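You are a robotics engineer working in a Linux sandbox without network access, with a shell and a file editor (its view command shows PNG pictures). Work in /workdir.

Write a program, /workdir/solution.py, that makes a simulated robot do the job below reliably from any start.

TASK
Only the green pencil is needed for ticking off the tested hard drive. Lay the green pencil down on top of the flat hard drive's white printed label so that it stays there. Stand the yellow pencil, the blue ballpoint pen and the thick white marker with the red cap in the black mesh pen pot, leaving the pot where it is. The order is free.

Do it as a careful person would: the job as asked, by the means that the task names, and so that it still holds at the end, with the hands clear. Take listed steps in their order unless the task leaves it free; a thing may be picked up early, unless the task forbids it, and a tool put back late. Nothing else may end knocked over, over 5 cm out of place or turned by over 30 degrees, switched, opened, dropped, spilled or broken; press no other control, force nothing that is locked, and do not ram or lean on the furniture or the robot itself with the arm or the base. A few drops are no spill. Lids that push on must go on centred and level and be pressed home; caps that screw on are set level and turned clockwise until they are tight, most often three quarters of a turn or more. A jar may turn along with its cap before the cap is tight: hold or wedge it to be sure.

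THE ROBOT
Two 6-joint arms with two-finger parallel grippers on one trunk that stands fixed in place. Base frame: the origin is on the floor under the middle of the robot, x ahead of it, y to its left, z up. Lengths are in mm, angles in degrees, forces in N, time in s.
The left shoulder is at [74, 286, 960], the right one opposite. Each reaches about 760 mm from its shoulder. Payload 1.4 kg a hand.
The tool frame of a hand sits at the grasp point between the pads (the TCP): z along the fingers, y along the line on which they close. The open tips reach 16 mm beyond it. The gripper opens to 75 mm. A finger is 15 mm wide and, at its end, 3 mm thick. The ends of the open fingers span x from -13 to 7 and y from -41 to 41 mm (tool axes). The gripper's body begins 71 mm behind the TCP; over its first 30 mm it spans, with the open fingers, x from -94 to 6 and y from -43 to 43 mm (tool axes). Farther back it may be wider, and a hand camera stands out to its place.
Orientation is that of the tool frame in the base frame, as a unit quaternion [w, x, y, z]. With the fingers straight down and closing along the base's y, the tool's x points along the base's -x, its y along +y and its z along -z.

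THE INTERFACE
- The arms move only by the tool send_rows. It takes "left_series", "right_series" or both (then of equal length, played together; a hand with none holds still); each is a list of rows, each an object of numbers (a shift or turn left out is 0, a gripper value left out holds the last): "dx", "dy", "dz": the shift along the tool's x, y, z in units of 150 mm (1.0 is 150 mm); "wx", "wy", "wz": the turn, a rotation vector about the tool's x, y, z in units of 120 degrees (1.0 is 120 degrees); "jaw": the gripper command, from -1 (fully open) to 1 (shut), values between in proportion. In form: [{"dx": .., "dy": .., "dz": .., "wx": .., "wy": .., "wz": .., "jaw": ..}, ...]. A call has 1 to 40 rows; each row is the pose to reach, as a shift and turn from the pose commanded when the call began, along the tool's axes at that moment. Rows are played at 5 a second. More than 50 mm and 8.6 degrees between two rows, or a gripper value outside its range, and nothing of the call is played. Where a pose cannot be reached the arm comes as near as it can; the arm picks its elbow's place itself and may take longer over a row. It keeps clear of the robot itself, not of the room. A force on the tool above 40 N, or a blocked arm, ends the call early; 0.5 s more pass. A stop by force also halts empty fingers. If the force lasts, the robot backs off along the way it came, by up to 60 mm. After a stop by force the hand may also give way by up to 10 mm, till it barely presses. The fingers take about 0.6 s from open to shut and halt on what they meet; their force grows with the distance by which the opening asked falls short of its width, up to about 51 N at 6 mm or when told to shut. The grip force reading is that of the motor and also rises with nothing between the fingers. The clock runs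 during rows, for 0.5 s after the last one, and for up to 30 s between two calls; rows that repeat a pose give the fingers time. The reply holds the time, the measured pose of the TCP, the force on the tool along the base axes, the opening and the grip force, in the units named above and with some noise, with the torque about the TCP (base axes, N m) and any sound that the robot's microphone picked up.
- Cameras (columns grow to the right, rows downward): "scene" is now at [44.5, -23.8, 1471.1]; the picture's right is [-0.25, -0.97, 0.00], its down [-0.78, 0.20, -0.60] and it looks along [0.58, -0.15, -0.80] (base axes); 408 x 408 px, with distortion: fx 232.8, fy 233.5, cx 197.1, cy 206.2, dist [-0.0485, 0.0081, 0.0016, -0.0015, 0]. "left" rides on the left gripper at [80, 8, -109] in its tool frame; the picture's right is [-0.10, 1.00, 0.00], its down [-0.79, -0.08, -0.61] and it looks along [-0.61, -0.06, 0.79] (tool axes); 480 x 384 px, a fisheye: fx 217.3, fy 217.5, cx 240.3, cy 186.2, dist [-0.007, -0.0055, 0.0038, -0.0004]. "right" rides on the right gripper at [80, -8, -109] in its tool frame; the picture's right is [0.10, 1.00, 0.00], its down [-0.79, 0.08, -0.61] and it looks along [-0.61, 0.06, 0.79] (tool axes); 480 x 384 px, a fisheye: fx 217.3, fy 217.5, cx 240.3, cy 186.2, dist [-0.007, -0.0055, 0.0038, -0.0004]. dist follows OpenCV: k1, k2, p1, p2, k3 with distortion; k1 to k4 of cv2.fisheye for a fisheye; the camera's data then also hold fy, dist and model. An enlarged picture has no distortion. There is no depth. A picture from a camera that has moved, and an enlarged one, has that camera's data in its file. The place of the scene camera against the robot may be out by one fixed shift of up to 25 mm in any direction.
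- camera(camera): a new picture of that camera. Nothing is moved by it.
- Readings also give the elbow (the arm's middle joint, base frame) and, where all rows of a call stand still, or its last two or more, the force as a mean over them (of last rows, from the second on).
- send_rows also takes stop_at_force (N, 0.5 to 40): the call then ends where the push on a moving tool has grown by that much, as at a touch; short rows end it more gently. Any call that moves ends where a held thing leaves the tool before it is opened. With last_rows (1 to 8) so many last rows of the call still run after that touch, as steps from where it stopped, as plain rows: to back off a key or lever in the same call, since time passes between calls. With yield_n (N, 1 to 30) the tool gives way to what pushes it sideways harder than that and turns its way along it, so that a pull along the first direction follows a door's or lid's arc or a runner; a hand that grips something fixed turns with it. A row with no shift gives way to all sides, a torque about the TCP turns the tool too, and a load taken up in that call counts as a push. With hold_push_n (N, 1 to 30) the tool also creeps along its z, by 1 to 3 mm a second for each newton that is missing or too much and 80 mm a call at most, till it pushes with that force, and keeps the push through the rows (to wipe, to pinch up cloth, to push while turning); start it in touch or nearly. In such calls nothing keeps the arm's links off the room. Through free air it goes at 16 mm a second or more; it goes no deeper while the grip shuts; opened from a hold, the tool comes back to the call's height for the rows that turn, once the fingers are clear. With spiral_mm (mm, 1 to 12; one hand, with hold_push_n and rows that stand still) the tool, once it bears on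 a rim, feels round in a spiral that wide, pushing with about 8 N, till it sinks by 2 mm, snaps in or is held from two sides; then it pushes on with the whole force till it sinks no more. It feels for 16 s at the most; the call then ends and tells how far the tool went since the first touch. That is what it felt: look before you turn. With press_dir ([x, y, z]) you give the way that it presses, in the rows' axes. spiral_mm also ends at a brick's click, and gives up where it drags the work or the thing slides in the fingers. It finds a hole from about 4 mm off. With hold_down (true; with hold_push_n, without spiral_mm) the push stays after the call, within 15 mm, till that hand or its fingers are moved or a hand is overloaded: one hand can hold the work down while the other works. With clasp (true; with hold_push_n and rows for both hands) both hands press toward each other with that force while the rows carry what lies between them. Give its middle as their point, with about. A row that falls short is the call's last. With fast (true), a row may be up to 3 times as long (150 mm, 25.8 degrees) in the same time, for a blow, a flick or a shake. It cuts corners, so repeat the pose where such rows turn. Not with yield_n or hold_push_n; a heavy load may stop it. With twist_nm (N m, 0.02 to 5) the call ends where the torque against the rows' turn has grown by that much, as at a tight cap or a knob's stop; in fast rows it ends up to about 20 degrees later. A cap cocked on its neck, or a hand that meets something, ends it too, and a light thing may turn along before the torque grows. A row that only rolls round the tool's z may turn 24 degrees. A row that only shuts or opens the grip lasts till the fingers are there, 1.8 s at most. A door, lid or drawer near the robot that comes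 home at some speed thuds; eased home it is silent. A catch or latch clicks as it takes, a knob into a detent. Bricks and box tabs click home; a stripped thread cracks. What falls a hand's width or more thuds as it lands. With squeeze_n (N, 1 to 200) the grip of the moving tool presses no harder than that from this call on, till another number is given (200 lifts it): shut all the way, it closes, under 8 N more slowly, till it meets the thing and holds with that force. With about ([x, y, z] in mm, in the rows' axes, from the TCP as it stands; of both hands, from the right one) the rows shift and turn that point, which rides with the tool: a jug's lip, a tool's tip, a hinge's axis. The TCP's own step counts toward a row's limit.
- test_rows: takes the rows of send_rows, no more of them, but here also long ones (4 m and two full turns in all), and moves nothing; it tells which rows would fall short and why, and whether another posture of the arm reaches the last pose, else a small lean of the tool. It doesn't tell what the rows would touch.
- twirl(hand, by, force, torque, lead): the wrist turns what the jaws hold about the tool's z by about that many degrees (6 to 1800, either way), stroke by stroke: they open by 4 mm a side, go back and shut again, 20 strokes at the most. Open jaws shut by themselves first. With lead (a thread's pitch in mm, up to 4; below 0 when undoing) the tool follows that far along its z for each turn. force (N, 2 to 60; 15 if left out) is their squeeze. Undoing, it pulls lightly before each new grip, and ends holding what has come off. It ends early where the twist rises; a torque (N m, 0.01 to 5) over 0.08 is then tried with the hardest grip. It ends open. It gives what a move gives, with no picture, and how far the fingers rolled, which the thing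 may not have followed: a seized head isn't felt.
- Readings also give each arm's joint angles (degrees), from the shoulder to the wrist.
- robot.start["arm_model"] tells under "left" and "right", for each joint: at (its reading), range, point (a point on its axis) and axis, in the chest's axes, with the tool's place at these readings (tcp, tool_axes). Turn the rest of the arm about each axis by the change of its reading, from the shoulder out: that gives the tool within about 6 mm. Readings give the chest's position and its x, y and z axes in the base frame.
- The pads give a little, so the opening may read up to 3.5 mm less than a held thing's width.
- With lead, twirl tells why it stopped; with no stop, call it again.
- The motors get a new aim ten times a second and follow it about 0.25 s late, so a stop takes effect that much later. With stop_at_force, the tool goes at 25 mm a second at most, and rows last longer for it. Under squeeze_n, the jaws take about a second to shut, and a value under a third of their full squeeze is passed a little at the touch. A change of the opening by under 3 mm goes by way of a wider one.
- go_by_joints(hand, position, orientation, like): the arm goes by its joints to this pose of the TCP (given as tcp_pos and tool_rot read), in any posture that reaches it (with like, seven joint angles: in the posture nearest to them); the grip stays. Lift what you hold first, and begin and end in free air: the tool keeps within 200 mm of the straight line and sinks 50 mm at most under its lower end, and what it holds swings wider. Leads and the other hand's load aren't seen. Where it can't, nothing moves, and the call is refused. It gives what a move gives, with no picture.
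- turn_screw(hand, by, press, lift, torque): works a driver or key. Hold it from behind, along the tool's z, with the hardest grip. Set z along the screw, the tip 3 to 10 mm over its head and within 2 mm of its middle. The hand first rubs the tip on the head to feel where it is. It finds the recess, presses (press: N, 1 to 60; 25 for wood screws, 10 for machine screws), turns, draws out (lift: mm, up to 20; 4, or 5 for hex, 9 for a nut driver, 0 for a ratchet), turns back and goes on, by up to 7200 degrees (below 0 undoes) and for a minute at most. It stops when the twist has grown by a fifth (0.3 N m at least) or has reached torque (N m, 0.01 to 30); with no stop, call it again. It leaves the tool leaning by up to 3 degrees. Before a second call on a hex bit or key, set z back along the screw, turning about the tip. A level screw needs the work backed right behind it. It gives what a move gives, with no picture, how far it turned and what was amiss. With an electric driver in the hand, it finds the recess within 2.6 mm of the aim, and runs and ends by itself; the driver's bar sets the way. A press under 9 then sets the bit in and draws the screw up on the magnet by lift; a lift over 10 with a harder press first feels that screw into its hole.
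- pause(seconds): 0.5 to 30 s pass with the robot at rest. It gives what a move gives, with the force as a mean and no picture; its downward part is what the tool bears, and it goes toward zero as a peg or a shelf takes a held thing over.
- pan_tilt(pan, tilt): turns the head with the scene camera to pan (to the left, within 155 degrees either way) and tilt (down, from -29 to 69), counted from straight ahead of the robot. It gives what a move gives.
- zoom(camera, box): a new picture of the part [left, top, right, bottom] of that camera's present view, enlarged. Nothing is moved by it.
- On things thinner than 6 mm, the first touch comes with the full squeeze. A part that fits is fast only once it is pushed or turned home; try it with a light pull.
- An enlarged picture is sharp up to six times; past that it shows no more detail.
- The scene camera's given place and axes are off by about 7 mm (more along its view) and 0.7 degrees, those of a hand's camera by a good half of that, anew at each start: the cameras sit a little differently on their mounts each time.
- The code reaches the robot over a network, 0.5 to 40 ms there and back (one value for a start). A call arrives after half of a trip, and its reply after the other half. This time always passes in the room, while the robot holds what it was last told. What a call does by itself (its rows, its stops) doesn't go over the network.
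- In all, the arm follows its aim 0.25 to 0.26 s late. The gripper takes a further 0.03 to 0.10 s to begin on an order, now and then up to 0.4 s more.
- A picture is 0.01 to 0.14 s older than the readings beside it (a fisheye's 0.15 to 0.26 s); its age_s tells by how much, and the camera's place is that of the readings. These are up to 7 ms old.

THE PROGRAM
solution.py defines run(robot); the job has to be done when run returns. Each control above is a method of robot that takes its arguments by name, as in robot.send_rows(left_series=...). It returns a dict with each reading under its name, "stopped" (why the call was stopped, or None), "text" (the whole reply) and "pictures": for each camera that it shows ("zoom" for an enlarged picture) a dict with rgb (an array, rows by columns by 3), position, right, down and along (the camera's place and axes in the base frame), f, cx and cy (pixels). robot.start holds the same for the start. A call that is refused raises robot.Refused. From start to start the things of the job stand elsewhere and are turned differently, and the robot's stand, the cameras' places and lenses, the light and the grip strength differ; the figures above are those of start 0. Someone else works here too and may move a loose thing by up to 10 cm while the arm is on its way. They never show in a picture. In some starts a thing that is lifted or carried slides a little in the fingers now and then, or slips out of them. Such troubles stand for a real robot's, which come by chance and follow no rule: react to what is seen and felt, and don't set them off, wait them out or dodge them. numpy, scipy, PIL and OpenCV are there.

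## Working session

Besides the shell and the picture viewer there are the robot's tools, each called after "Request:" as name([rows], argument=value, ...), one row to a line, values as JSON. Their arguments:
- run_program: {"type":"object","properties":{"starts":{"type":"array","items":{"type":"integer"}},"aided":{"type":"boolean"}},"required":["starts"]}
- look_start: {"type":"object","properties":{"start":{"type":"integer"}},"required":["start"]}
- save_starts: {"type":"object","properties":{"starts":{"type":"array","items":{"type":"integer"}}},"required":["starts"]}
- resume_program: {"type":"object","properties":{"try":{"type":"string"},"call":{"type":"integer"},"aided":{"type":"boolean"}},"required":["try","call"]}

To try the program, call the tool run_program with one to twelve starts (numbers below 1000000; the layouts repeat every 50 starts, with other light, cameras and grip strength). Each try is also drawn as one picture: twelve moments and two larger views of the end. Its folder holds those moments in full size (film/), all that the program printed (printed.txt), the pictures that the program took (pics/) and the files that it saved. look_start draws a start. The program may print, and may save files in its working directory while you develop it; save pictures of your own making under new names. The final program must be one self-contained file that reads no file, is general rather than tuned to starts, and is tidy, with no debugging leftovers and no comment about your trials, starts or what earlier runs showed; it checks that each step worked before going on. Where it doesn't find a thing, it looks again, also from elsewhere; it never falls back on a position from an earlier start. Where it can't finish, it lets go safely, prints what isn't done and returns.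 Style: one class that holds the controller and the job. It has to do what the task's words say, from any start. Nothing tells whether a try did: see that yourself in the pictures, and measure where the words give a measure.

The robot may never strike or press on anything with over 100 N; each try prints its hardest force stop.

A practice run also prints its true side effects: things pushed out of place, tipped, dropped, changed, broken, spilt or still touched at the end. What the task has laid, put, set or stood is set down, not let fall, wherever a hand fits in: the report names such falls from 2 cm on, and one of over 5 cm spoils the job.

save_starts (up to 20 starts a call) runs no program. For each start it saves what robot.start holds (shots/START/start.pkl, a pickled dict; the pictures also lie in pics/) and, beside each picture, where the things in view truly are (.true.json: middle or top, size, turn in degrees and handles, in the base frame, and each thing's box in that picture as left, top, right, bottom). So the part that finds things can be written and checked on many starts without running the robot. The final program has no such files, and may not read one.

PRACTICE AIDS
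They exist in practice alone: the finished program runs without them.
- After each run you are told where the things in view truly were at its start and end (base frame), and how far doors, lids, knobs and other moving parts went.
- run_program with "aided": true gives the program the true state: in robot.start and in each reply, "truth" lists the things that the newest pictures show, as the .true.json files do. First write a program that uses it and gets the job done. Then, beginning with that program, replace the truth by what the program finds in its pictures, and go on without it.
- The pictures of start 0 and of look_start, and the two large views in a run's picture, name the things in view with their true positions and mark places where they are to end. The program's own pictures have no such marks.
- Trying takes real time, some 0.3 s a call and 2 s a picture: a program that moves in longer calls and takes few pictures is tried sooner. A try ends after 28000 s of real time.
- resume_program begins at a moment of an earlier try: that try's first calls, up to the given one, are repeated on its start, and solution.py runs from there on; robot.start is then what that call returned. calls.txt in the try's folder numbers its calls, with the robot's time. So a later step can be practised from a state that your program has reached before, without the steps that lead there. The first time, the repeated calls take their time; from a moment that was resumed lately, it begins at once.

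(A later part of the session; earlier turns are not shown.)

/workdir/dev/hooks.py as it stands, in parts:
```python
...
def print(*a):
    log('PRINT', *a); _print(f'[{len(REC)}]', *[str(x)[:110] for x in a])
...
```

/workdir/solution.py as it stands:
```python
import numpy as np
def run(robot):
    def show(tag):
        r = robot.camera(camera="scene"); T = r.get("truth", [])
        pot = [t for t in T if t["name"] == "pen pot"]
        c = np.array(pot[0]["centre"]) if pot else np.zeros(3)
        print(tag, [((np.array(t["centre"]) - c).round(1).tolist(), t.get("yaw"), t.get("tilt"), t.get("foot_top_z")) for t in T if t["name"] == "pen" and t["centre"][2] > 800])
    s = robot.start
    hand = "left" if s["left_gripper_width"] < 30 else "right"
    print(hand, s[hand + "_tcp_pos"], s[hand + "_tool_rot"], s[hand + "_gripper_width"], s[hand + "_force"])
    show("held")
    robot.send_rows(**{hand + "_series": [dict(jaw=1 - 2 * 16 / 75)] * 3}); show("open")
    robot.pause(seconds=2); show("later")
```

Request:
resume_program(try="030_start33", call=116, aided=true)

```text
start 33: the program ran to its end; ended at 176 s after 5 calls; force stops 0; side effects: none; picture: runs/035_start33/film.png
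truly, at the start (base frame, mm): pencil middle [495.0, -69.0, 764.0], turned 47.0 degrees; hard drive middle [608.0, -233.0, 764.0], turned -107.0 degrees; pencil middle [512.0, 181.0, 764.0], turned -158.0 degrees; pot of pens top [687.0, 132.0, 764.0], turned 106.0 degrees; pen middle [663.0, 24.0, 765.0], turned 169.0 degrees; marker pen middle [528.0, 381.0, 769.0], turned -9.0 degrees; pen middle [667.0, 112.0, 835.0], turned 42.0 degrees; pen pot middle [687.0, 132.0, 809.0], turned 106.0 degrees; pen middle [706.0, 153.0, 835.0], turned -134.0 degrees
truly, at the end (base frame, mm): pencil middle [495.0, -69.0, 764.0], turned 47.0 degrees; hard drive middle [608.0, -233.0, 764.0], turned -107.0 degrees; pencil middle [512.0, 181.0, 764.0], turned -158.0 degrees; pot of pens top [687.0, 132.0, 764.0], turned 106.0 degrees; pen middle [691.0, 127.0, 822.0], turned 100.0 degrees; marker pen middle [528.0, 381.0, 769.0], turned -9.0 degrees; pen middle [667.0, 112.0, 835.0], turned 42.0 degrees; pen middle [706.0, 153.0, 835.0], turned -134.0 degrees; pen pot middle [687.0, 132.0, 809.0], turned 106.0 degrees; antistatic tray middle [765.0, 260.0, 767.0], turned -90.0 degrees; rechargeable cell middle [766.0, -36.0, 767.0], turned -82.0 degrees; cell charger middle [880.0, 40.0, 776.0], turned -90.0 degrees; rechargeable cell middle [778.0, -69.0, 767.0], turned -113.0 degrees; memory tester middle [890.0, 270.0, 780.0], turned -90.0 degrees; brass wool middle [890.0, -37.0, 779.0], slid to -0.0 (shut 0.0, open 11.0); brass wool tip cleaner middle [890.0, -37.0, 773.0], turned -90.0 degrees
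truly, parts that move: laptop fan wheel turns from 0 (shut) to 360 (open) degrees: 0 at the start, 0 to 0 on the way, 0 at the end; brass wool slides from 0 (shut) to 11 (open) mm: -0 at the start, -0 to -0 on the way, -0 at the end
left [692.2, 124.9, 902.0] [0.708, 0.3, 0.523, -0.368] 8.6 [0.4, -0.7, 0.7]
held [([15.0, -14.0, 25.0], 120.0, 86, [763.0, 905.0]), ([-20.0, -20.0, 26.0], 42.0, 91, [763.0, 906.0])]
open [([4.0, -5.0, 13.0], 100.0, 62, [759.0, 884.0]), ([-20.0, -20.0, 26.0], 42.0, 91, [763.0, 906.0])]
later [([4.0, -5.0, 13.0], 100.0, 62, [759.0, 884.0]), ([-20.0, -20.0, 26.0], 42.0, 91, [763.0, 906.0])]
```

```bash
cd /workdir && cat > dev/exp_blue.py <<'EOF'
import numpy as np
from scipy.spatial.transform import Rotation as R
def run(robot):
    def show(tag):
        r = robot.camera(camera="scene"); T = r.get("truth", [])
        c = np.array([t for t in T if t["name"] == "pen pot"][0]["centre"])
        P = [t for t in T if t["name"] == "pen" and t["centre"][2] > 800]
        t = min(P, key=lambda t: np.linalg.norm((np.array(t["centre"]) - c)[:2]))
        print(tag, (np.array(t["centre"]) - c).round(1).tolist(), t["yaw"], t["foot_top_z"], end=' | '); return t
    s = robot.start
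    hand = "left" if s["left_gripper_width"] < 30 else "right"
    w, x, y, z = s[hand + "_tool_rot"]; A = R.from_quat([x, y, z, w]).as_matrix()
    t = show("held"); a = np.radians(t["yaw"] + 180); out = np.array([np.cos(a), np.sin(a), 0]); up = np.array([0, 0, 1.]) + 0.18 * out
    if TILT or LIFT:
        spin = np.cross([0, 0, 1], out) * TILT; d = np.cross(np.radians(spin), 126 * up) + [0, 0, LIFT]
        row = dict(zip(("dx", "dy", "dz", "wx", "wy", "wz"), [*(A.T @ d / 150), *(A.T @ spin / 120)]))
        robot.send_rows(**{hand + "_series": [{k: v * f for k, v in row.items()} for f in (0.33, 0.66, 1, 1)]}); show("moved")
    robot.send_rows(**{hand + "_series": [dict(jaw=1 - 2 * (10 + 2 * SLACK) / 75)] * 3}); show("open")
    robot.send_rows(**{hand + "_series": [dict(zip(("dx", "dy", "dz"), A.T @ [0, 0, k * 11 / 150])) for k in range(1, 8)]}); show("up")
EOF
cat > dev/v.sh <<'EOF'
#!/bin/sh
cat /workdir/dev/exp_blue.py > /workdir/solution.py; echo "TILT=$1; LIFT=$2; SLACK=$3" >> /workdir/solution.py
EOF
chmod +x dev/v.sh; dev/v.sh 3 0 3
```

```text
(no output)
```

Request:
resume_program(try="030_start38", call=115, aided=true)

```text
start 38: the program ran to its end; ended at 186 s after 7 calls; force stops 0; side effects: none; picture: runs/036_start38/film.png
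truly, at the start (base frame, mm): pencil middle [515.0, -206.0, 764.0], turned 106.0 degrees; hard drive middle [615.0, -201.0, 764.0], turned 74.0 degrees; pencil middle [453.0, 66.0, 764.0], turned 89.0 degrees; pot of pens top [597.0, 161.0, 764.0], turned -11.0 degrees; pen middle [645.0, 71.0, 765.0], turned -173.0 degrees; marker pen middle [447.0, 373.0, 769.0], turned 71.0 degrees; pen middle [588.0, 188.0, 835.0], turned -75.0 degrees; pen middle [608.0, 134.0, 835.0], turned 109.0 degrees; laptop fan wheel middle [499.0, -604.0, 785.0], turned to 0.0 degrees (shut 0.0, open 360.0); pen pot middle [597.0, 161.0, 809.0], turned -11.0 degrees; memory module middle [494.0, -740.0, 782.0], turned -96.0 degrees; solder reel middle [638.0, -518.0, 793.0], turned -90.0 degrees; memory module middle [504.0, -741.0, 786.0], turned -96.0 degrees; drive caddy middle [617.0, -644.0, 785.0], turned -96.0 degrees; laptop lid middle [534.0, -734.0, 764.0], turned to -0.0 degrees (shut 0.0, open 130.0); laptop middle [533.0, -734.0, 780.0], turned -96.0 degrees
truly, at the end (base frame, mm): pencil middle [515.0, -206.0, 764.0], turned 106.0 degrees; hard drive middle [615.0, -201.0, 764.0], turned 74.0 degrees; pencil middle [453.0, 66.0, 764.0], turned 89.0 degrees; pot of pens top [597.0, 161.0, 764.0], turned -11.0 degrees; pen middle [615.0, 178.0, 832.0], turned -137.0 degrees; marker pen middle [447.0, 373.0, 769.0], turned 71.0 degrees; pen middle [588.0, 188.0, 835.0], turned -75.0 degrees; pen middle [607.0, 134.0, 834.0], turned 109.0 degrees; pen pot middle [597.0, 161.0, 809.0], turned -11.0 degrees; memory module middle [696.0, 262.0, 765.0], turned -90.0 degrees; antistatic tray middle [715.0, 260.0, 767.0], turned -90.0 degrees; memory module middle [734.0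, 256.0, 765.0], turned -90.0 degrees; first contact spring middle [821.0, 57.0, 787.0], slid to -0.0 (shut 0.0, open 2.0); rechargeable cell middle [716.0, -36.0, 767.0], turned -82.0 degrees; memory tester middle [840.0, 270.0, 780.0], turned -90.0 degrees; clone key middle [871.0, 125.0, 800.0], slid to -0.0 (shut 0.0, open 2.0)
truly, parts that move: laptop fan wheel turns from 0 (shut) to 360 (open) degrees: 0 at the start, 0 to 0 on the way, 0 at the end; laptop lid turns from 0 (shut) to 130 (open) degrees: -0 at the start, -0 to -0 on the way, -0 at the end; first contact spring slides from 0 (shut) to 2 (open) mm: -0 at the start, -0 to -0 on the way, -0 at the end; clone key slides from 0 (shut) to 2 (open) mm: -0 at the start, -0 to -0 on the way, -0 at the end
held [13.0, 14.0, 25.0] -131.0 [763.0, 905.0] | moved [15.0, 16.0, 24.0] -131.0 [762.0, 904.0] | open [18.0, 17.0, 23.0] -137.0 [762.0, 903.0] | up [18.0, 17.0, 23.0] -137.0 [762.0, 903.0] |
```

Request:
resume_program(try="030_start33", call=116, aided=true)

```text
start 33: the program ran to its end; ended at 177 s after 7 calls; force stops 0; side effects: none; picture: runs/037_start33/film.png
truly, at the start (base frame, mm): pencil middle [495.0, -69.0, 764.0], turned 47.0 degrees; hard drive middle [608.0, -233.0, 764.0], turned -107.0 degrees; pencil middle [512.0, 181.0, 764.0], turned -158.0 degrees; pot of pens top [687.0, 132.0, 764.0], turned 106.0 degrees; pen middle [663.0, 24.0, 765.0], turned 169.0 degrees; marker pen middle [528.0, 381.0, 769.0], turned -9.0 degrees; pen middle [667.0, 112.0, 835.0], turned 42.0 degrees; pen pot middle [687.0, 132.0, 809.0], turned 106.0 degrees; pen middle [706.0, 153.0, 835.0], turned -134.0 degrees
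truly, at the end (base frame, mm): pencil middle [495.0, -69.0, 764.0], turned 47.0 degrees; hard drive middle [608.0, -233.0, 764.0], turned -107.0 degrees; pencil middle [512.0, 181.0, 764.0], turned -158.0 degrees; pot of pens top [688.0, 133.0, 764.0], turned 106.0 degrees; pen middle [705.0, 113.0, 833.0], turned 113.0 degrees; marker pen middle [528.0, 381.0, 769.0], turned -9.0 degrees; pen middle [706.0, 153.0, 834.0], turned -144.0 degrees; pen middle [667.0, 113.0, 835.0], turned 39.0 degrees; pen pot middle [688.0, 133.0, 809.0], turned 106.0 degrees; memory module middle [746.0, 262.0, 765.0], turned -90.0 degrees; first contact spring middle [871.0, 56.0, 787.0], slid to -0.0 (shut 0.0, open 2.0); antistatic tray middle [765.0, 260.0, 767.0], turned -90.0 degrees; memory module middle [784.0, 256.0, 765.0], turned -90.0 degrees; rechargeable cell middle [766.0, -36.0, 767.0], turned -82.0 degrees; clone key middle [921.0, 125.0, 800.0], slid to -0.0 (shut 0.0, open 2.0); drive dock switch middle [920.0, 101.0, 799.0], turned to -12.0 degrees (shut -12.0, open 12.0)
truly, parts that move: first contact spring slides from 0 (shut) to 2 (open) mm: -0 at the start, -0 to -0 on the way, -0 at the end; clone key slides from 0 (shut) to 2 (open) mm: -0 at the start, -0 to -0 on the way, -0 at the end; drive dock switch turns from -12 (shut) to 12 (open) degrees: -12 at the start, -12 to -12 on the way, -12 at the end
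held [15.0, -14.0, 25.0] 120.0 [763.0, 905.0] | moved [17.0, -14.0, 25.0] 118.0 [762.0, 905.0] | open [16.0, -20.0, 24.0] 108.0 [762.0, 904.0] | up [17.0, -20.0, 24.0] 113.0 [762.0, 904.0] |
```

```bash
cd /workdir && dev/v.sh 0 0.3 6
```

```text
(no output)
```

Request:
resume_program(try="030_start38", call=115, aided=true)

```text
start 38: the program ran to its end; ended at 186 s after 7 calls; force stops 0; side effects: none; picture: runs/038_start38/film.png
truly, at the start (base frame, mm): pencil middle [515.0, -206.0, 764.0], turned 106.0 degrees; hard drive middle [615.0, -201.0, 764.0], turned 74.0 degrees; pencil middle [453.0, 66.0, 764.0], turned 89.0 degrees; pot of pens top [597.0, 161.0, 764.0], turned -11.0 degrees; pen middle [645.0, 71.0, 765.0], turned -173.0 degrees; marker pen middle [447.0, 373.0, 769.0], turned 71.0 degrees; pen middle [588.0, 188.0, 835.0], turned -75.0 degrees; pen middle [608.0, 134.0, 835.0], turned 109.0 degrees; laptop fan wheel middle [499.0, -604.0, 785.0], turned to 0.0 degrees (shut 0.0, open 360.0); pen pot middle [597.0, 161.0, 809.0], turned -11.0 degrees; memory module middle [494.0, -740.0, 782.0], turned -96.0 degrees; solder reel middle [638.0, -518.0, 793.0], turned -90.0 degrees; memory module middle [504.0, -741.0, 786.0], turned -96.0 degrees; drive caddy middle [617.0, -644.0, 785.0], turned -96.0 degrees; laptop lid middle [534.0, -734.0, 764.0], turned to -0.0 degrees (shut 0.0, open 130.0); laptop middle [533.0, -734.0, 780.0], turned -96.0 degrees
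truly, at the end (base frame, mm): pencil middle [515.0, -206.0, 764.0], turned 106.0 degrees; hard drive middle [615.0, -201.0, 764.0], turned 74.0 degrees; pencil middle [453.0, 66.0, 764.0], turned 89.0 degrees; pot of pens top [597.0, 161.0, 764.0], turned -11.0 degrees; pen middle [600.0, 165.0, 822.0], turned -130.0 degrees; marker pen middle [447.0, 373.0, 769.0], turned 71.0 degrees; pen middle [589.0, 188.0, 835.0], turned -75.0 degrees; pen middle [608.0, 134.0, 834.0], turned 109.0 degrees; pen pot middle [597.0, 161.0, 809.0], turned -11.0 degrees; memory module middle [696.0, 262.0, 765.0], turned -90.0 degrees; antistatic tray middle [715.0, 260.0, 767.0], turned -90.0 degrees; memory module middle [734.0, 256.0, 765.0], turned -90.0 degrees; first contact spring middle [821.0, 57.0, 787.0], slid to -0.0 (shut 0.0, open 2.0); rechargeable cell middle [716.0, -36.0, 767.0], turned -82.0 degrees; memory tester middle [840.0, 270.0, 780.0], turned -90.0 degrees; clone key middle [871.0, 125.0, 800.0], slid to -0.0 (shut 0.0, open 2.0)
truly, parts that move: laptop fan wheel turns from 0 (shut) to 360 (open) degrees: 0 at the start, 0 to 0 on the way, 0 at the end; laptop lid turns from 0 (shut) to 130 (open) degrees: -0 at the start, -0 to -0 on the way, -0 at the end; first contact spring slides from 0 (shut) to 2 (open) mm: -0 at the start, -0 to -0 on the way, -0 at the end; clone key slides from 0 (shut) to 2 (open) mm: -0 at the start, -0 to -0 on the way, -0 at the end
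held [13.0, 14.0, 25.0] -131.0 [763.0, 905.0] | moved [13.0, 14.0, 25.0] -131.0 [763.0, 905.0] | open [3.0, 4.0, 13.0] -130.0 [759.0, 884.0] | up [3.0, 4.0, 13.0] -130.0 [759.0, 884.0] |
```

Request:
resume_program(try="030_start33", call=116, aided=true)

```text
start 33: the program ran to its end; ended at 176 s after 7 calls; force stops 0; side effects: none; picture: runs/039_start33/film.png
truly, at the start (base frame, mm): pencil middle [495.0, -69.0, 764.0], turned 47.0 degrees; hard drive middle [608.0, -233.0, 764.0], turned -107.0 degrees; pencil middle [512.0, 181.0, 764.0], turned -158.0 degrees; pot of pens top [687.0, 132.0, 764.0], turned 106.0 degrees; pen middle [663.0, 24.0, 765.0], turned 169.0 degrees; marker pen middle [528.0, 381.0, 769.0], turned -9.0 degrees; pen middle [667.0, 112.0, 835.0], turned 42.0 degrees; pen pot middle [687.0, 132.0, 809.0], turned 106.0 degrees; pen middle [706.0, 153.0, 835.0], turned -134.0 degrees
truly, at the end (base frame, mm): pencil middle [495.0, -69.0, 764.0], turned 47.0 degrees; hard drive middle [608.0, -233.0, 764.0], turned -107.0 degrees; pencil middle [512.0, 181.0, 764.0], turned -158.0 degrees; pot of pens top [687.0, 132.0, 764.0], turned 106.0 degrees; pen middle [704.0, 112.0, 833.0], turned 112.0 degrees; marker pen middle [528.0, 381.0, 769.0], turned -9.0 degrees; pen middle [667.0, 112.0, 835.0], turned 40.0 degrees; pen middle [705.0, 152.0, 834.0], turned -146.0 degrees; pen pot middle [687.0, 132.0, 809.0], turned 106.0 degrees; memory module middle [746.0, 262.0, 765.0], turned -90.0 degrees; antistatic tray middle [765.0, 260.0, 767.0], turned -90.0 degrees; memory module middle [784.0, 256.0, 765.0], turned -90.0 degrees; first contact spring middle [871.0, 56.0, 787.0], slid to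 -0.0 (shut 0.0, open 2.0); rechargeable cell middle [766.0, -36.0, 767.0], turned -82.0 degrees; clone key middle [921.0, 125.0, 800.0], slid to -0.0 (shut 0.0, open 2.0); drive dock switch middle [920.0, 101.0, 799.0], turned to -12.0 degrees (shut -12.0, open 12.0)
truly, parts that move: first contact spring slides from 0 (shut) to 2 (open) mm: -0 at the start, -0 to -0 on the way, -0 at the end; clone key slides from 0 (shut) to 2 (open) mm: -0 at the start, -0 to -0 on the way, -0 at the end; drive dock switch turns from -12 (shut) to 12 (open) degrees: -12 at the start, -12 to -12 on the way, -12 at the end
held [15.0, -14.0, 25.0] 120.0 [763.0, 905.0] | moved [15.0, -14.0, 25.0] 120.0 [763.0, 905.0] | open [17.0, -20.0, 24.0] 112.0 [762.0, 904.0] | up [17.0, -20.0, 24.0] 112.0 [762.0, 904.0] |
```

```bash
cd /workdir && ls && ls src dev && cat dev/mk.sh && wc -l src/*.py
```

```text
__pycache__
dev
pics
runs
shots
solution.py
src
src_v1
src_v2
src_v3
src_v4
src_v5
src_v6
start0
view
dev:
base.py
camerr.py
cat.py
exp1.py
exp2.py
exp3.py
exp_blue.py
exp_release.py
exp_show.py
geo.py
grip.py
heldset.pkl
hooks.py
kin.py
layouts.py
lib.py
maps
maps_of.py
mk.sh
mk_exp.sh
mk_heldset.py
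mk_potset.py
mk_replay.py
mk_viewset.py
mont.py
ortho_t.py
pics.py
potset.pkl
reg_t.py
rel2.py
rel_true.py
releases.py
replay.py
sets
show_pot.py
show_pot2.py
show_tv.py
survey.pkl
t_34.py
t_black.py
t_black2.py
t_black3.py
t_clutter.py
t_cover.py
t_dbg.py
t_held.py
t_ik.py
t_label.py
t_map.py
t_pens.py
t_plan.py
t_plot.py
t_rings.py
t_shown.py
t_strips.py
t_tips.py
t_tips2.py
t_views.py
t_watch.py
touches.py
trace.py
v.sh

src:
00_head.py
10_geometry.py
20_pictures.py
30_things.py
40_grips.py
50_job.py
#!/bin/sh
cd /workdir
if [ "$1" = final ]; then cat src/*.py > solution.py; else cat src/*.py dev/hooks.py > solution.py; fi
python3 -m py_compile solution.py && wc -l solution.py
   67 src/00_head.py
   95 src/10_geometry.py
  198 src/20_pictures.py
  358 src/30_things.py
  102 src/40_grips.py
  703 src/50_job.py
 1523 total
```

```bash
cd /workdir && cat src/40_grips.py
```

```text
# ---------------------------------------------------------------- the hand and its grips
# A grip is a dict of hand, kind, cost, the opening to come with, and the pen's centre and direction in tool axes.


def hand_balls(opening, grip=None):
    """The hand, with the pen in it, as rows of (x, y, z, radius) in tool axes."""
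    balls = [[x, y, -86, 18] for x in (-78, -44, -10) for y in (-28, 0, 28)]
    balls += [[-44, 0, -118, 32], [-44, 0, -145, 32], [15, 0, -125, 14], [48, 0, -120, 14], [*CAMERA_AT, 22]]
    for z in (13, 6, -2, -12, -24, -38, -54):
        low, high, thick = (np.interp(-z, -FINGER[:, 0], FINGER[:, k]) for k in (1, 2, 3))
        balls += [[x, side * (opening + thick) / 2, z, thick / 2]
                  for x in np.linspace(low + thick / 2, high - thick / 2, 3) for side in (-1, 1)]
    if grip is not None:
        balls += [[*point, PENS[grip["kind"]]["radius"]] for point in pen_axis(grip["kind"], grip, 9)]
    return np.array(balls)


def grips(kind, stations, skews=(0,)):
    """Grips of a lying pen with the fingertips on the ground; stations are (place, end that faces the camera). With a
    skew, the fingers come down turned by that much, and the pen swings into line as they shut."""
    pen, pitches = PENS[kind], (-45, -38, -30, -20, -10, 0, 10, 20, 29, 37)
    for skew, hand, (station, end), pitch in product(skews, OTHER, stations, pitches):
        sin, cos = np.sin(np.radians(pitch)), np.cos(np.radians(pitch))
        x = -2 - 5 * np.clip(pitch / 15, -1, 1)
        corner = FINGER[0, 1] if pitch > 0 else FINGER[0, 2]
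        point = np.array([x, 0, FINGER[0, 0] - (pen["radius"] - (x - corner) * sin) / cos])
        direction = end * np.array([cos, 0, sin])
        yield dict(hand=hand, kind=kind, point=point, end=end, skew=skew, cost=(pitch / 25) ** 2 + abs(skew) / 4,
                   opening=2 * pen["radius"] + 16 + abs(skew) / 2.5, direction=direction,
                   centre=point + (pen["length"] / 2 - station) * direction)


def swung(pen, grip, angle):
    """A lying pen's pose once it has swung about the place where it is gripped."""
    arm, direction = (grip["centre"] - grip["point"]) @ grip["direction"], turn(angle * UP) @ pen["direction"]
    return dict(centre=pen["centre"] + arm * (direction - pen["direction"]), direction=direction)


def holding_poses(grip, centres, directions, fingers):
    """Tool poses that bring the gripped pen to the given poses, with the fingers pointing the given way."""
    def frame(first, second):
        second = unit(second - (second * first).sum(-1, keepdims=True) * first)
        return np.stack([first, second, np.cross(first, second)], -1)

    axes = frame(directions, fingers) @ frame(grip["direction"], UP).T
    return centres - apply(axes, grip["centre"]), axes


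def shortfall(room, wanted, least):
    """A cost that is 0 with the wanted room, 1 with the least, and endless below that."""
    return np.where(room < least, np.inf, ((wanted - room).clip(0) / (wanted - least)) ** 2)


def pot_slots(kinds, others, front, breadth):
    """The best ways for the first of these pens to stand in the pot such that the rest find room too: offsets on the
    floor and at the rim, and costs. Others are (offsets at the SLOT_LEVELS, radius). The marker stands by itself and
    needs the most room for the fingers, so it is best at the front. The thin pens lean over till they meet the rim.
    The round one would roll along it unless its foot is near the middle; the long pencil's foot would slide if it
    leant that much. They go in on a SLANT, which is a share of their lean."""
    radius, upright = PENS[kinds[0]]["radius"], kinds[0] == "marker"
    room = POT_INSIDE - radius
    if upright:
        angle, foot = combinations(np.arange(0, 360, 8), (0, 8, 14, 19))
        top = rest = foot + 2
        cost = 4 * (0.6 - level(angle)[:, :2] @ front).clip(0) ** 3
    else:
        angle, foot, top = combinations(np.arange(0, 360, 6), np.arange(3, 19, 3), room - np.array([6, 9, 12]))
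        rest = np.full(len(top), room)
        cost = ((room - top) / 12) ** 2 + 2 * shortfall(top - foot, 16, 7.5)
        cost += 12 * (foot / (room - foot)) ** 2 if kinds[0] == "blue" else ((foot - 17) / 4) ** 2
    foot, top, rest = (offset[:, None] * level(angle)[:, :2] for offset in (foot, top, rest))
    way_in, let_go, resting = (foot[:, None] + SLOT_LEVELS * lean[:, None]
                               for lean in (SLANT * (top - foot), top - foot, rest - foot))
    for line, other_radius in others:
        for own in (way_in, let_go, resting):
            gap = np.linalg.norm(own - line, axis=-1).min(-1) - radius - other_radius
            cost = cost + (1 + 0.8 * radius) * ((11 - gap).clip(0) / 11) ** 2 + 10 * (-gap).clip(0)
    best = np.argsort(cost)[:breadth]
    if kinds[1:]:
        cost[best] += [pot_slots(kinds[1:], [*others, (resting[i], radius)], front, 3)[2].min() for i in best]
    return foot[best], top[best], cost[best]


def distance_to(obstacles, points):
    """Distance from points to the nearest obstacle, given as (tree of points, radius), up to about 100 mm."""
    return np.min([tree.query(points, distance_upper_bound=radius + 100)[0] - radius for tree, radius in obstacles],
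                  axis=0).clip(max=100)


def screened(eyes, points, centres, radii):
    """For each eye, the share of the points that balls hide from it."""
    rays, offsets = points - eyes[..., None, :], centres - eyes[..., None, :]
    along = (unit(rays) @ np.swapaxes(offsets, -1, -2)).clip(0)
    in_line = (offsets ** 2).sum(-1)[..., None, :] - along ** 2 < radii ** 2
    return (in_line & (along < np.linalg.norm(rays, axis=-1, keepdims=True))).any(-1).mean(-1)


def between(start, goal, share):
    """The pose a share of the straight way from one pose to another."""
    return start[0] + share * (goal[0] - start[0]), turn(share * rotvec(goal[1] @ start[1].T)) @ start[1]
```

```bash
cd /workdir && sed -n 1,380p src/50_job.py
```

```text
class PenTidier:
    """The controller and the job. Poses are (TCP, tool axes) in the map's frame, unless said to be as read."""

    def __init__(self, robot):
        self.robot, self.now = robot, robot.start
        self.aim = {hand: self.reading(hand) for hand in OTHER}
        self.error = {hand: (np.zeros(3), np.eye(3)) for hand in OTHER}
        self.mount = {hand: np.zeros(3) for hand in OTHER}
        self.held = dict.fromkeys(OTHER)
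        self.placed = set()
        self.scene, self.scene_lift, self.map, self.bench, self.edge = None, 0.0, None, None, None
        self.pot, self.pot_seen, self.pot_checked = None, False, False
        self.label, self.lying, self.standing, self.clutter = None, {}, {}, np.zeros((0, 3))
        self.tries, self.grips_tried = Counter(), Counter()
        self.random = np.random.default_rng(0)

    # ------------------------------------------------------------ where the arms are

    def reading(self, hand):
        w, x, y, z = self.now[hand + "_tool_rot"]
        return np.array(self.now[hand + "_tcp_pos"], float), Rotation.from_quat([x, y, z, w]).as_matrix()

    def pose(self, hand):
        (tcp, axes), (shift, spin) = self.reading(hand), self.error[hand]
        return tcp + shift, spin @ axes

    def as_read(self, hand, tcp, axes):
        shift, spin = self.error[hand]
        return tcp - shift, spin.T @ axes

    def opening(self, hand):
        return self.now[hand + "_gripper_width"]

    def reach_cost(self, hand, tcp, axes):
        return 4 * shortfall(inverse(hand, *self.as_read(hand, tcp, axes))[1], 12, 2.5)

    def body(self, hand, tcp, axes, balls):
        """Centres and radii of the balls of a hand and its arm."""
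        q, _ = inverse(hand, *self.as_read(hand, tcp, axes))
        elbow, knuckle, wrist, yaw_axis = forward(hand, q)[2]
        arm = [wrist, wrist - 45 * yaw_axis] + [knuckle + k * (elbow - knuckle) for k in np.linspace(0, 1, 5)]
        centres = [tcp[..., None, :] + apply(axes[..., None, :, :], balls[:, :3]),
                   np.stack(arm, -2) + self.error[hand][0]]
        return np.concatenate(centres, -2), np.concatenate([balls[:, 3], ARM_BALLS])

    def present_body(self, hand):
        return self.body(hand, *self.pose(hand), hand_balls(self.opening(hand)))

    def obstacles(self, hand, but=(), other_poses=()):
        """What a hand has to keep clear of, but for the things named; the other arm counts where it is and will be."""
        other = OTHER[hand]
        groups = [(self.clutter, 6.0)]
        for pose in [self.pose(other), *other_poses]:
            centres, radii = self.body(other, *pose, hand_balls(self.opening(other), self.held[other]))
            groups += [(centres[radii < 30], 35.0), (centres[radii >= 30], 60.0)]
        groups += [(pen_axis(kind, pen, 3)[2:-2], PENS[kind]["radius"] + BERTH.get(kind, 0))
                   for kind, pen in {**self.lying, **self.standing}.items() if kind not in but]
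        if self.pot is not None:
            angle, height = combinations(np.arange(0, 360, 6), np.arange(0, POT_RIM - BENCH_Z - 1, 6))
            groups.append((self.pot + 39 * level(angle) + height[:, None] * UP, 3.0))
        if self.label is not None and "drive" not in but:
            groups.append((drive_points(self.label, DRIVE_TOP - 3), 3.0))
        radii = sorted({radius for points, radius in groups if len(points)})
        return [(cKDTree(np.concatenate([points for points, r in groups if r == radius])), radius) for radius in radii]

    def clearance(self, hand, tcp, axes, balls, obstacles, landing=False):
        """The least gap between the arm and the obstacles or the bench. In a landing, the fingers may meet the bench,
        and the thicker parts need more room, as the hand sways."""
        centres, radii = self.body(hand, tcp, axes, balls)
        to_things = distance_to(obstacles, centres) - 8 * (landing & (radii > 6))
        to_bench = centres[..., 2] - BENCH_Z + 50 * (landing & (radii < 12))
        return (np.minimum(to_things, to_bench) - radii).min(-1)

    # ------------------------------------------------------------ moving

    def send(self, hand, poses, opening=None, **options):
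        """Plays poses as the motors read them."""
        jaw = {} if opening is None else {"jaw": float(1 - 2 * opening / FULL_OPENING)}
        poses = [within_reach(hand, *pose) for pose in poses]
        for first in range(0, len(poses), 40):
            tcp, axes = self.aim[hand]
            steps = [np.concatenate([axes.T @ (p - tcp) / 150, rotvec(axes.T @ a) / 120]).tolist()
                     for p, a in poses[first:first + 40]]
            rows = [dict(zip(("dx", "dy", "dz", "wx", "wy", "wz"), step), **jaw) for step in steps]
            self.now = self.robot.send_rows(**{hand + "_series": rows}, **options)
            self.aim[hand] = self.reading(hand) if self.now["stopped"] else poses[first:first + 40][-1]
            self.check_grips()
            if self.now["stopped"]:
                raise RuntimeError(self.now["stopped"])

    def check_grips(self):
        for hand, grip in self.held.items():
            if grip is not None and self.opening(hand) < 2:
                self.held[hand], self.pot_checked = None, False
                raise RuntimeError(f"the {hand} hand has lost the {PENS[grip['kind']]['name']}")

    def set_opening(self, hand, opening):
        self.send(hand, [self.aim[hand]] * 3, opening, squeeze_n=SQUEEZE)

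    def slide(self, hand, goal, step=12.0):
        """Goes straight to a pose, keeping the lead that the command has over the lagging arm."""
        aim, here, goal = self.aim[hand], self.reading(hand), self.as_read(hand, *goal)
        end = aim[0] + goal[0] - here[0], goal[1] @ here[1].T @ aim[1]
        count = int(max(np.linalg.norm(end[0] - aim[0]) / step, np.linalg.norm(rotvec(end[1] @ aim[1].T)) / 3)) + 1
        self.send(hand, [between(aim, end, min(k / count, 1)) for k in range(1, count + 2)])

    def shift(self, hand, by, step=12.0):
        tcp, axes = self.pose(hand)
        self.slide(hand, (tcp + by, axes), step)

    def route(self, hand, goal):
        """Joint angles along a clear way to a pose: straight in the joints, or by one or two places between."""
        start, end = inverse(hand, *self.aim[hand])[0], inverse(hand, *self.as_read(hand, *goal))[0]
        balls, obstacles = hand_balls(self.opening(hand), self.held[hand]), self.obstacles(hand)
        shift, spin = self.error[hand]
        for count, spread in ((1, 0), (60, 10), (200, 25)):
            corners = start + np.array([0, 0.3, 0.7, 1])[:, None] * (end - start) + np.zeros((count, 4, 6))
            detour = self.random.normal(0, spread, (count, 1, 6)) + self.random.normal(0, spread / 2, (count, 2, 6))
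            corners[:, 1:3] = (corners[:, 1:3] + detour - [0, spread / 2, 0, 0, 0, 0]).clip(*(JOINT_RANGE + [2, -2]).T)
            share = np.linspace(0, 1, 11)[:, None]
            q = (corners[:, :-1, None] * (1 - share) + corners[:, 1:, None] * share).reshape(count, -1, 6)
            tcp, axes, _ = forward(hand, q)
            gaps = self.clearance(hand, tcp + shift, spin @ axes, balls, obstacles)
            from_ends = np.linalg.norm(tcp[:, :, None] - tcp[:1, None, [0, -1]], axis=-1)
            wanted = (gaps[:1, None, [0, -1]] - 3 + from_ends / 4).min(-1).clip(max=35)
            lack = (wanted - gaps).clip(0).max(-1) + (NEAREST_X - tcp[..., 0]).clip(0).max(-1) * (self.map is not None)
            cost = 10 * lack + np.linalg.norm(np.diff(corners, axis=1), axis=-1).sum(-1)
            if self.held[hand] is not None:
                cost += 2 * (self.edge[0] + 30 - tcp[..., 0]).clip(0).mean(-1)
            if lack[cost.argmin()] < (12 if spread == 25 else 3):
                return corners[cost.argmin()]
        return None

    def travel(self, hand, goals, opening=None):
        """Goes to the first of the poses to which there is a clear way."""
        corners = next((way for goal in goals if (way := self.route(hand, goal)) is not None), None)
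        if corners is None:
            raise RuntimeError(f"no clear way for the {hand} arm")
        way = np.concatenate([np.linspace(a, b, 120) for a, b in zip(corners, corners[1:])])
        tcp, axes, _ = forward(hand, ndimage.uniform_filter1d(np.pad(way, ((20, 20), (0, 0)), "edge"), 31, axis=0))
        turns = np.linalg.norm(rotvec(axes[1:] @ axes[:-1].transpose(0, 2, 1)), axis=1)
        pace = 1.0 if self.held[hand] is None else 0.75
        rows = np.cumsum(np.maximum(np.linalg.norm(np.diff(tcp, axis=0), axis=1) / 38, turns / 6.8) / pace)
        share = np.linspace(0, 1, int(rows[-1] * 1.15) + 3)[1:]
        picks = np.searchsorted(rows, rows[-1] * (0.75 * share + 0.25 * share ** 2 * (3 - 2 * share)))
        picks = [*np.minimum(picks + 1, len(tcp) - 1), -1]
        self.send(hand, [(tcp[i], axes[i]) for i in picks], opening)

    def park(self, hand):
        """Raises a hand out of the scene camera's view of the bench, with its fingertips before the wall."""
        side = np.sign(ARM_BASE[hand][1])
        (shift, spin), tcp = self.error[hand], np.array([470, 450 * side, 1170])
        if np.linalg.norm(self.reading(hand)[0] - tcp) > 30:
            opening = FULL_OPENING if self.held[hand] is None else None
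            self.travel(hand, [(tcp + shift, spin @ tool_axes(np.array(15 * side), np.array(100)))], opening)

    def come_down(self, hand, goal, heights, way=UP):
        """Goes to the given heights over a pose in turn, along a way that may slant."""
        for height in heights:
            self.slide(hand, (goal[0] + height * way, goal[1]))
            if self.reading(hand)[0][2] - self.aim[hand][0][2] > 17:
                raise RuntimeError(f"something is in the way of the {hand} hand")

    def touch_down(self, hand, goal, heights, way=UP):
        """Comes down, at last in small steps, till the hand stalls for longer than friction makes it; then eases off.
        A stall high over the goal has to last longer."""
        self.come_down(hand, goal, heights, way)
        height, missed = self.pose(hand)[0][2] - goal[0][2], 0.0
        while missed < 4 + np.clip(height - 5, 0, 5):
            if height < -20:
                raise RuntimeError(f"the {hand} hand met nothing to set down on")
            self.shift(hand, -2.5 * (way if height > 0 else UP))
            before, height = height, self.pose(hand)[0][2] - goal[0][2]
            missed = missed + 2.5 - (before - height) if before - height < 0.9 else 0.0
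        self.shift(hand, (missed - 1) * UP)

    # ------------------------------------------------------------ looking

    def scene_view(self, box):
        view = as_view(self.robot.zoom(camera="scene", box=[float(v) for v in box])["pictures"]["zoom"])
        return dict(view, position=view["position"] + self.scene_lift * UP)

    def hand_view(self, hand, box=None):
        if box is None:
            view = as_view(self.robot.camera(camera=hand)["pictures"][hand])
        else:
            view = as_view(self.robot.zoom(camera=hand, box=[float(v) for v in box])["pictures"]["zoom"])
        return dict(view, position=view["position"] + view["axes"] @ self.mount[hand])

    def on_map(self, hand, view):
        shift, spin = self.error[hand]
        return moved(view, self.reading(hand)[0], np.concatenate([rotvec(spin), shift]))

    def measure_mount(self, hand):
        """Finds where the hand's camera truly sits from where it shows the fingertips."""
        view, (tcp, axes) = self.hand_view(hand, [155, 85, 325, 255]), self.reading(hand)
        tips = tcp + (TIP_CORNER + [0, self.opening(hand) / 2, 0]) * [[1, -1, 1], [1, 1, 1]] @ axes.T
        pixels = [finger_tip(view, guess) for guess in project(view, tips)]
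        if all(pixel is not None for pixel in pixels):
            self.mount[hand] = least_squares(
                lambda x: (project(dict(view, position=view["position"] + view["axes"] @ x), tips) - pixels).ravel(),
                np.zeros(3), bounds=(-16, 16)).x

    def look(self, hand):
        """A picture of the hand's camera, fitted to the map by the bench's grain, which tells where the hand is.
        None if it does not fit."""
        raw = self.hand_view(hand)
        hidden = own_hand_mask(raw, *self.reading(hand), self.opening(hand))
        for doubt in (16, 90) if hand in self.placed else (90,):
            change = register(self.on_map(hand, raw), hidden, self.bench, self.pose(hand)[0], doubt)
            if change is not None:
                shift, spin = self.error[hand]
                self.error[hand] = shift + change[3:], turn(change[:3]) @ spin
                self.placed.add(hand)
                return self.on_map(hand, raw)
        return None

    def look_from_higher(self, hand):
        """A second look; where that does not fit the map either, the hand is taken to be off as it was before."""
        tcp, axes = self.pose(hand)
        self.shift(hand, 65 * UP)
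        view = self.look(hand) or self.on_map(hand, self.hand_view(hand))
        self.come_down(hand, (tcp, axes), [30, 0])
        return view

    def survey(self):
        """Maps the bench with the arms out of view and finds the things on it."""
        for hand in sorted(OTHER, key=lambda hand: -self.pose(hand)[0][2]):
            self.park(hand)
        self.now = self.robot.pan_tilt(pan=0, tilt=52)
        scene = as_view(self.robot.camera(camera="scene")["pictures"]["scene"])
        self.scene = dict(scene, position=scene["position"] + self.scene_lift * UP)
        tiles = [self.scene_view(box) for box in tile_boxes(self.scene)]
        if self.map is None:
            for hand in OTHER:
                self.measure_mount(hand)
            self.scene_lift = (scene["position"][2] - BENCH_Z) * (1 / map_scale(top_view(tiles)) - 1)
            for view in [self.scene, *tiles]:
                view["position"] = view["position"] + self.scene_lift * UP
        self.map = top_view(tiles)
        self.bench = grain(log_grey(self.map), self.map["rgb"].max(-1) > 0)
        self.edge = find_front_edge(self.map)
        self.pot_seen = self.note_pot([self.map])
        self.label, self.lying = None, {}
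        self.note_things(self.map)

    def missing(self):
        """The names of the things that are still needed but not found."""
        at_hand = [*self.lying, *self.standing, *(grip["kind"] for grip in self.held.values() if grip)]
        return ([kind for kind in JOB if kind not in at_hand] + ["pot"] * (not self.pot_seen)
                + ["label"] * (self.label is None))

    def note_things(self, view):
        """Seeks the label and the lying pens in a view, as far as they are not found yet."""
        self.label = self.label or find_label(view)
        for kind in JOB:
            if kind in self.missing():
                self.note_lying_pen(view, kind)
        self.clutter = find_clutter(self.map, self.outlines(), self.edge)

    def outlines(self):
        """For each known thing, points that span it."""
        outlines = [np.concatenate([pen_axis(kind, pen, 40) + PENS[kind]["radius"] * level(angle)
                                    for angle in range(0, 360, 45)])
                    for kind, pen in {**self.lying, **self.standing}.items()]
        if self.pot is not None:
            outlines.append(self.pot_space(146))
        if self.label is not None:
            outlines.append(np.concatenate([drive_points(self.label, z) for z in (BENCH_Z, DRIVE_TOP)]))
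        return outlines

    def pot_space(self, height):
        angle, z = combinations(np.arange(0, 360, 20), (0, height))
        return self.pot + POT_OUTSIDE * level(angle) + z[:, None] * UP

    def note_pot(self, views):
        """Whether the views show the pot. If it has been moved, the pens in it go along and have to be checked."""
        pot, score = find_pot(views)
        if score > 0.33 and (self.pot is None or np.linalg.norm(pot - self.pot) > 3):
            for pen in self.standing.values():
                pen["centre"] = pen["centre"] + pot - self.pot
            self.pot, self.pot_checked = pot, False
        return score > 0.33

    def from_pot(self, kind, pen):
        return np.inf if self.pot is None else np.linalg.norm((pen_axis(kind, pen) - self.pot)[:, :2], axis=1).min()

    def note_lying_pen(self, view, kind):
        """Seeks a lying pen. One that stands in the pot looks much like one that lies right behind it."""
        pen = find_lying_pen(view, kind, self.edge[0] + WORK_DEPTH)
        if pen is None or self.from_pot(kind, pen) < POT_INSIDE:
            return
        if self.label is not None:
            eye = view["position"]
            raised = on_plane(eye, pen["centre"] - eye, DRIVE_TOP + PENS[kind]["radius"])
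            if (np.abs(on_label(self.label, raised)) < DRIVE_SIZE / 2).all():
                pen = settle_lying_pen(view, kind, raised, bearing(pen["direction"]))
        self.lying[kind] = pen

    def viewpoints(self, hand, points, eyes, other_poses):
        """Poses from which a hand sees the points, past the other arm and from another side than the eyes; the best
        comes first."""
        middle = points.mean(0) * [1, 1, 0]
        azimuth, glance, distance, height, tilt = combinations(
            np.arange(-150, 151, 10), (-24, 0, 24), np.arange(180, 521, 30), np.arange(990, 1151, 40),
            np.arange(10, 61, 10))
        eye = middle - distance[:, None] * level(azimuth) + height[:, None] * UP
        axes = tool_axes(azimuth + glance, tilt)
        tcp = eye - axes @ CAMERA_AT
        cost = self.reach_cost(hand, tcp, axes) + shortfall(tcp[:, 0], NEAREST_X + 40, NEAREST_X + 15)
        cost += np.hypot(distance, height - points[:, 2].mean()) / 70 + (glance / 30) ** 2
        cost += self.random.uniform(0, 0.6, len(cost))
        for other in eyes:
            cost += 8 * (level(azimuth) @ level(bearing(middle - other))) ** 6
        tcp, axes, eye, cost = (values[np.isfinite(cost)] for values in (tcp, axes, eye, cost))
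        rays = (points - eye[:, None]) @ axes
        rise = np.degrees(np.arctan2(-rays[..., 0], rays[..., 2]))
        cost += 3 * shortfall(rise.min(-1), 12, -6) + 3 * shortfall(-rise.max(-1), -46, -60)
        tcp, axes, eye, rays, cost = (values[np.argsort(cost)[:1400]] for values in (tcp, axes, eye, rays, cost))
        balls = hand_balls(FULL_OPENING)
        cost += 5 * shortfall(self.clearance(hand, tcp, axes, balls, self.obstacles(hand, (), other_poses)), 60, 25)
        cost += 20 * screened(eye, points, *self.present_body(OTHER[hand]))
        fingers = balls[balls[:, 3] < 14]
        cost += 20 * screened(CAMERA_AT, CAMERA_AT + rays, fingers[:, :3], fingers[:, 3] + 4)
        return [(tcp[i], axes[i]) for i in np.argsort(cost)[:40:5] if np.isfinite(cost[i])]

    def watch(self, hand, points, eyes, other_poses=()):
        """A look of a hand at the points, or None."""
        poses = self.viewpoints(hand, points, eyes, other_poses)
        if not poses:
            return None
        self.travel(hand, poses, FULL_OPENING)
        return self.look(hand)

    def pot_views(self, points, other_poses=()):
        """Enlarged views of points at the pot from different sides: the scene camera's, unless an arm hides them, and
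        at least two of the free hands. Views that do not show the pot in its place are left out."""
        views = []
        if sum(screened(self.scene["position"], points, *self.present_body(hand)) for hand in OTHER) < 0.3:
            views += aimed_at_pot(self.scene_view(zoom_box(self.scene, points)), self.pot)
        eyes, wanted = [view["position"] for view in views], len(views) + 2
        for hand in (self.free_hands() * 5)[:5]:
            view = self.watch(hand, points, eyes, other_poses)
            eyes.append(self.pose(hand)[0] + self.pose(hand)[1] @ CAMERA_AT)
            if view is not None:
                views += aimed_at_pot(self.on_map(hand, self.hand_view(hand, zoom_box(view, points))), self.pot)
            if len(views) >= wanted and parallax(views, self.pot) > 0.55:
                break
        if len(views) < 2:
            raise RuntimeError("the pot does not show where it was")
        return views

    def free_hands(self):
        return [hand for hand in OTHER if self.held[hand] is None]

    def check_pot(self):
        """Finds which pens stand in the pot, and how. The black one hardly shows among the others: it is kept."""
        views = self.pot_views(self.pot_space(175))
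        kinds = [kind for kind in FOR_THE_POT if kind in self.standing or kind in self.missing()
                 or kind in self.lying and self.from_pot(kind, self.lying[kind]) < 2 * POT_OUTSIDE]
        for kind in ["red", *kinds]:
            before = self.standing.pop(kind, None)
            pen = find_standing_pen(views, kind, self.pot, self.standing)
            if before and pen_score(views, kind, before["centre"], before["direction"]) > pen["score"] - 0.1:
                pen = dict(before, score=pen["score"])
            if pen["score"] > (0.25 if before else 0.33):
                self.standing[kind] = pen
                self.lying.pop(kind, None)
        if "black" not in self.standing:
            self.standing["black"] = find_leaning_pen(views, "black", self.pot, self.standing)
        self.pot_checked = True

    def search(self):
        """Seeks what is missing on the map and then with the hands' cameras, which see behind things."""
        self.note_things(self.map)
        for hand, y in product(self.free_hands(), (380, 200, 20)):
            if self.missing():
                middle = np.array([self.edge[0] + 170, y * np.sign(ARM_BASE[hand][1]), BENCH_Z])
```

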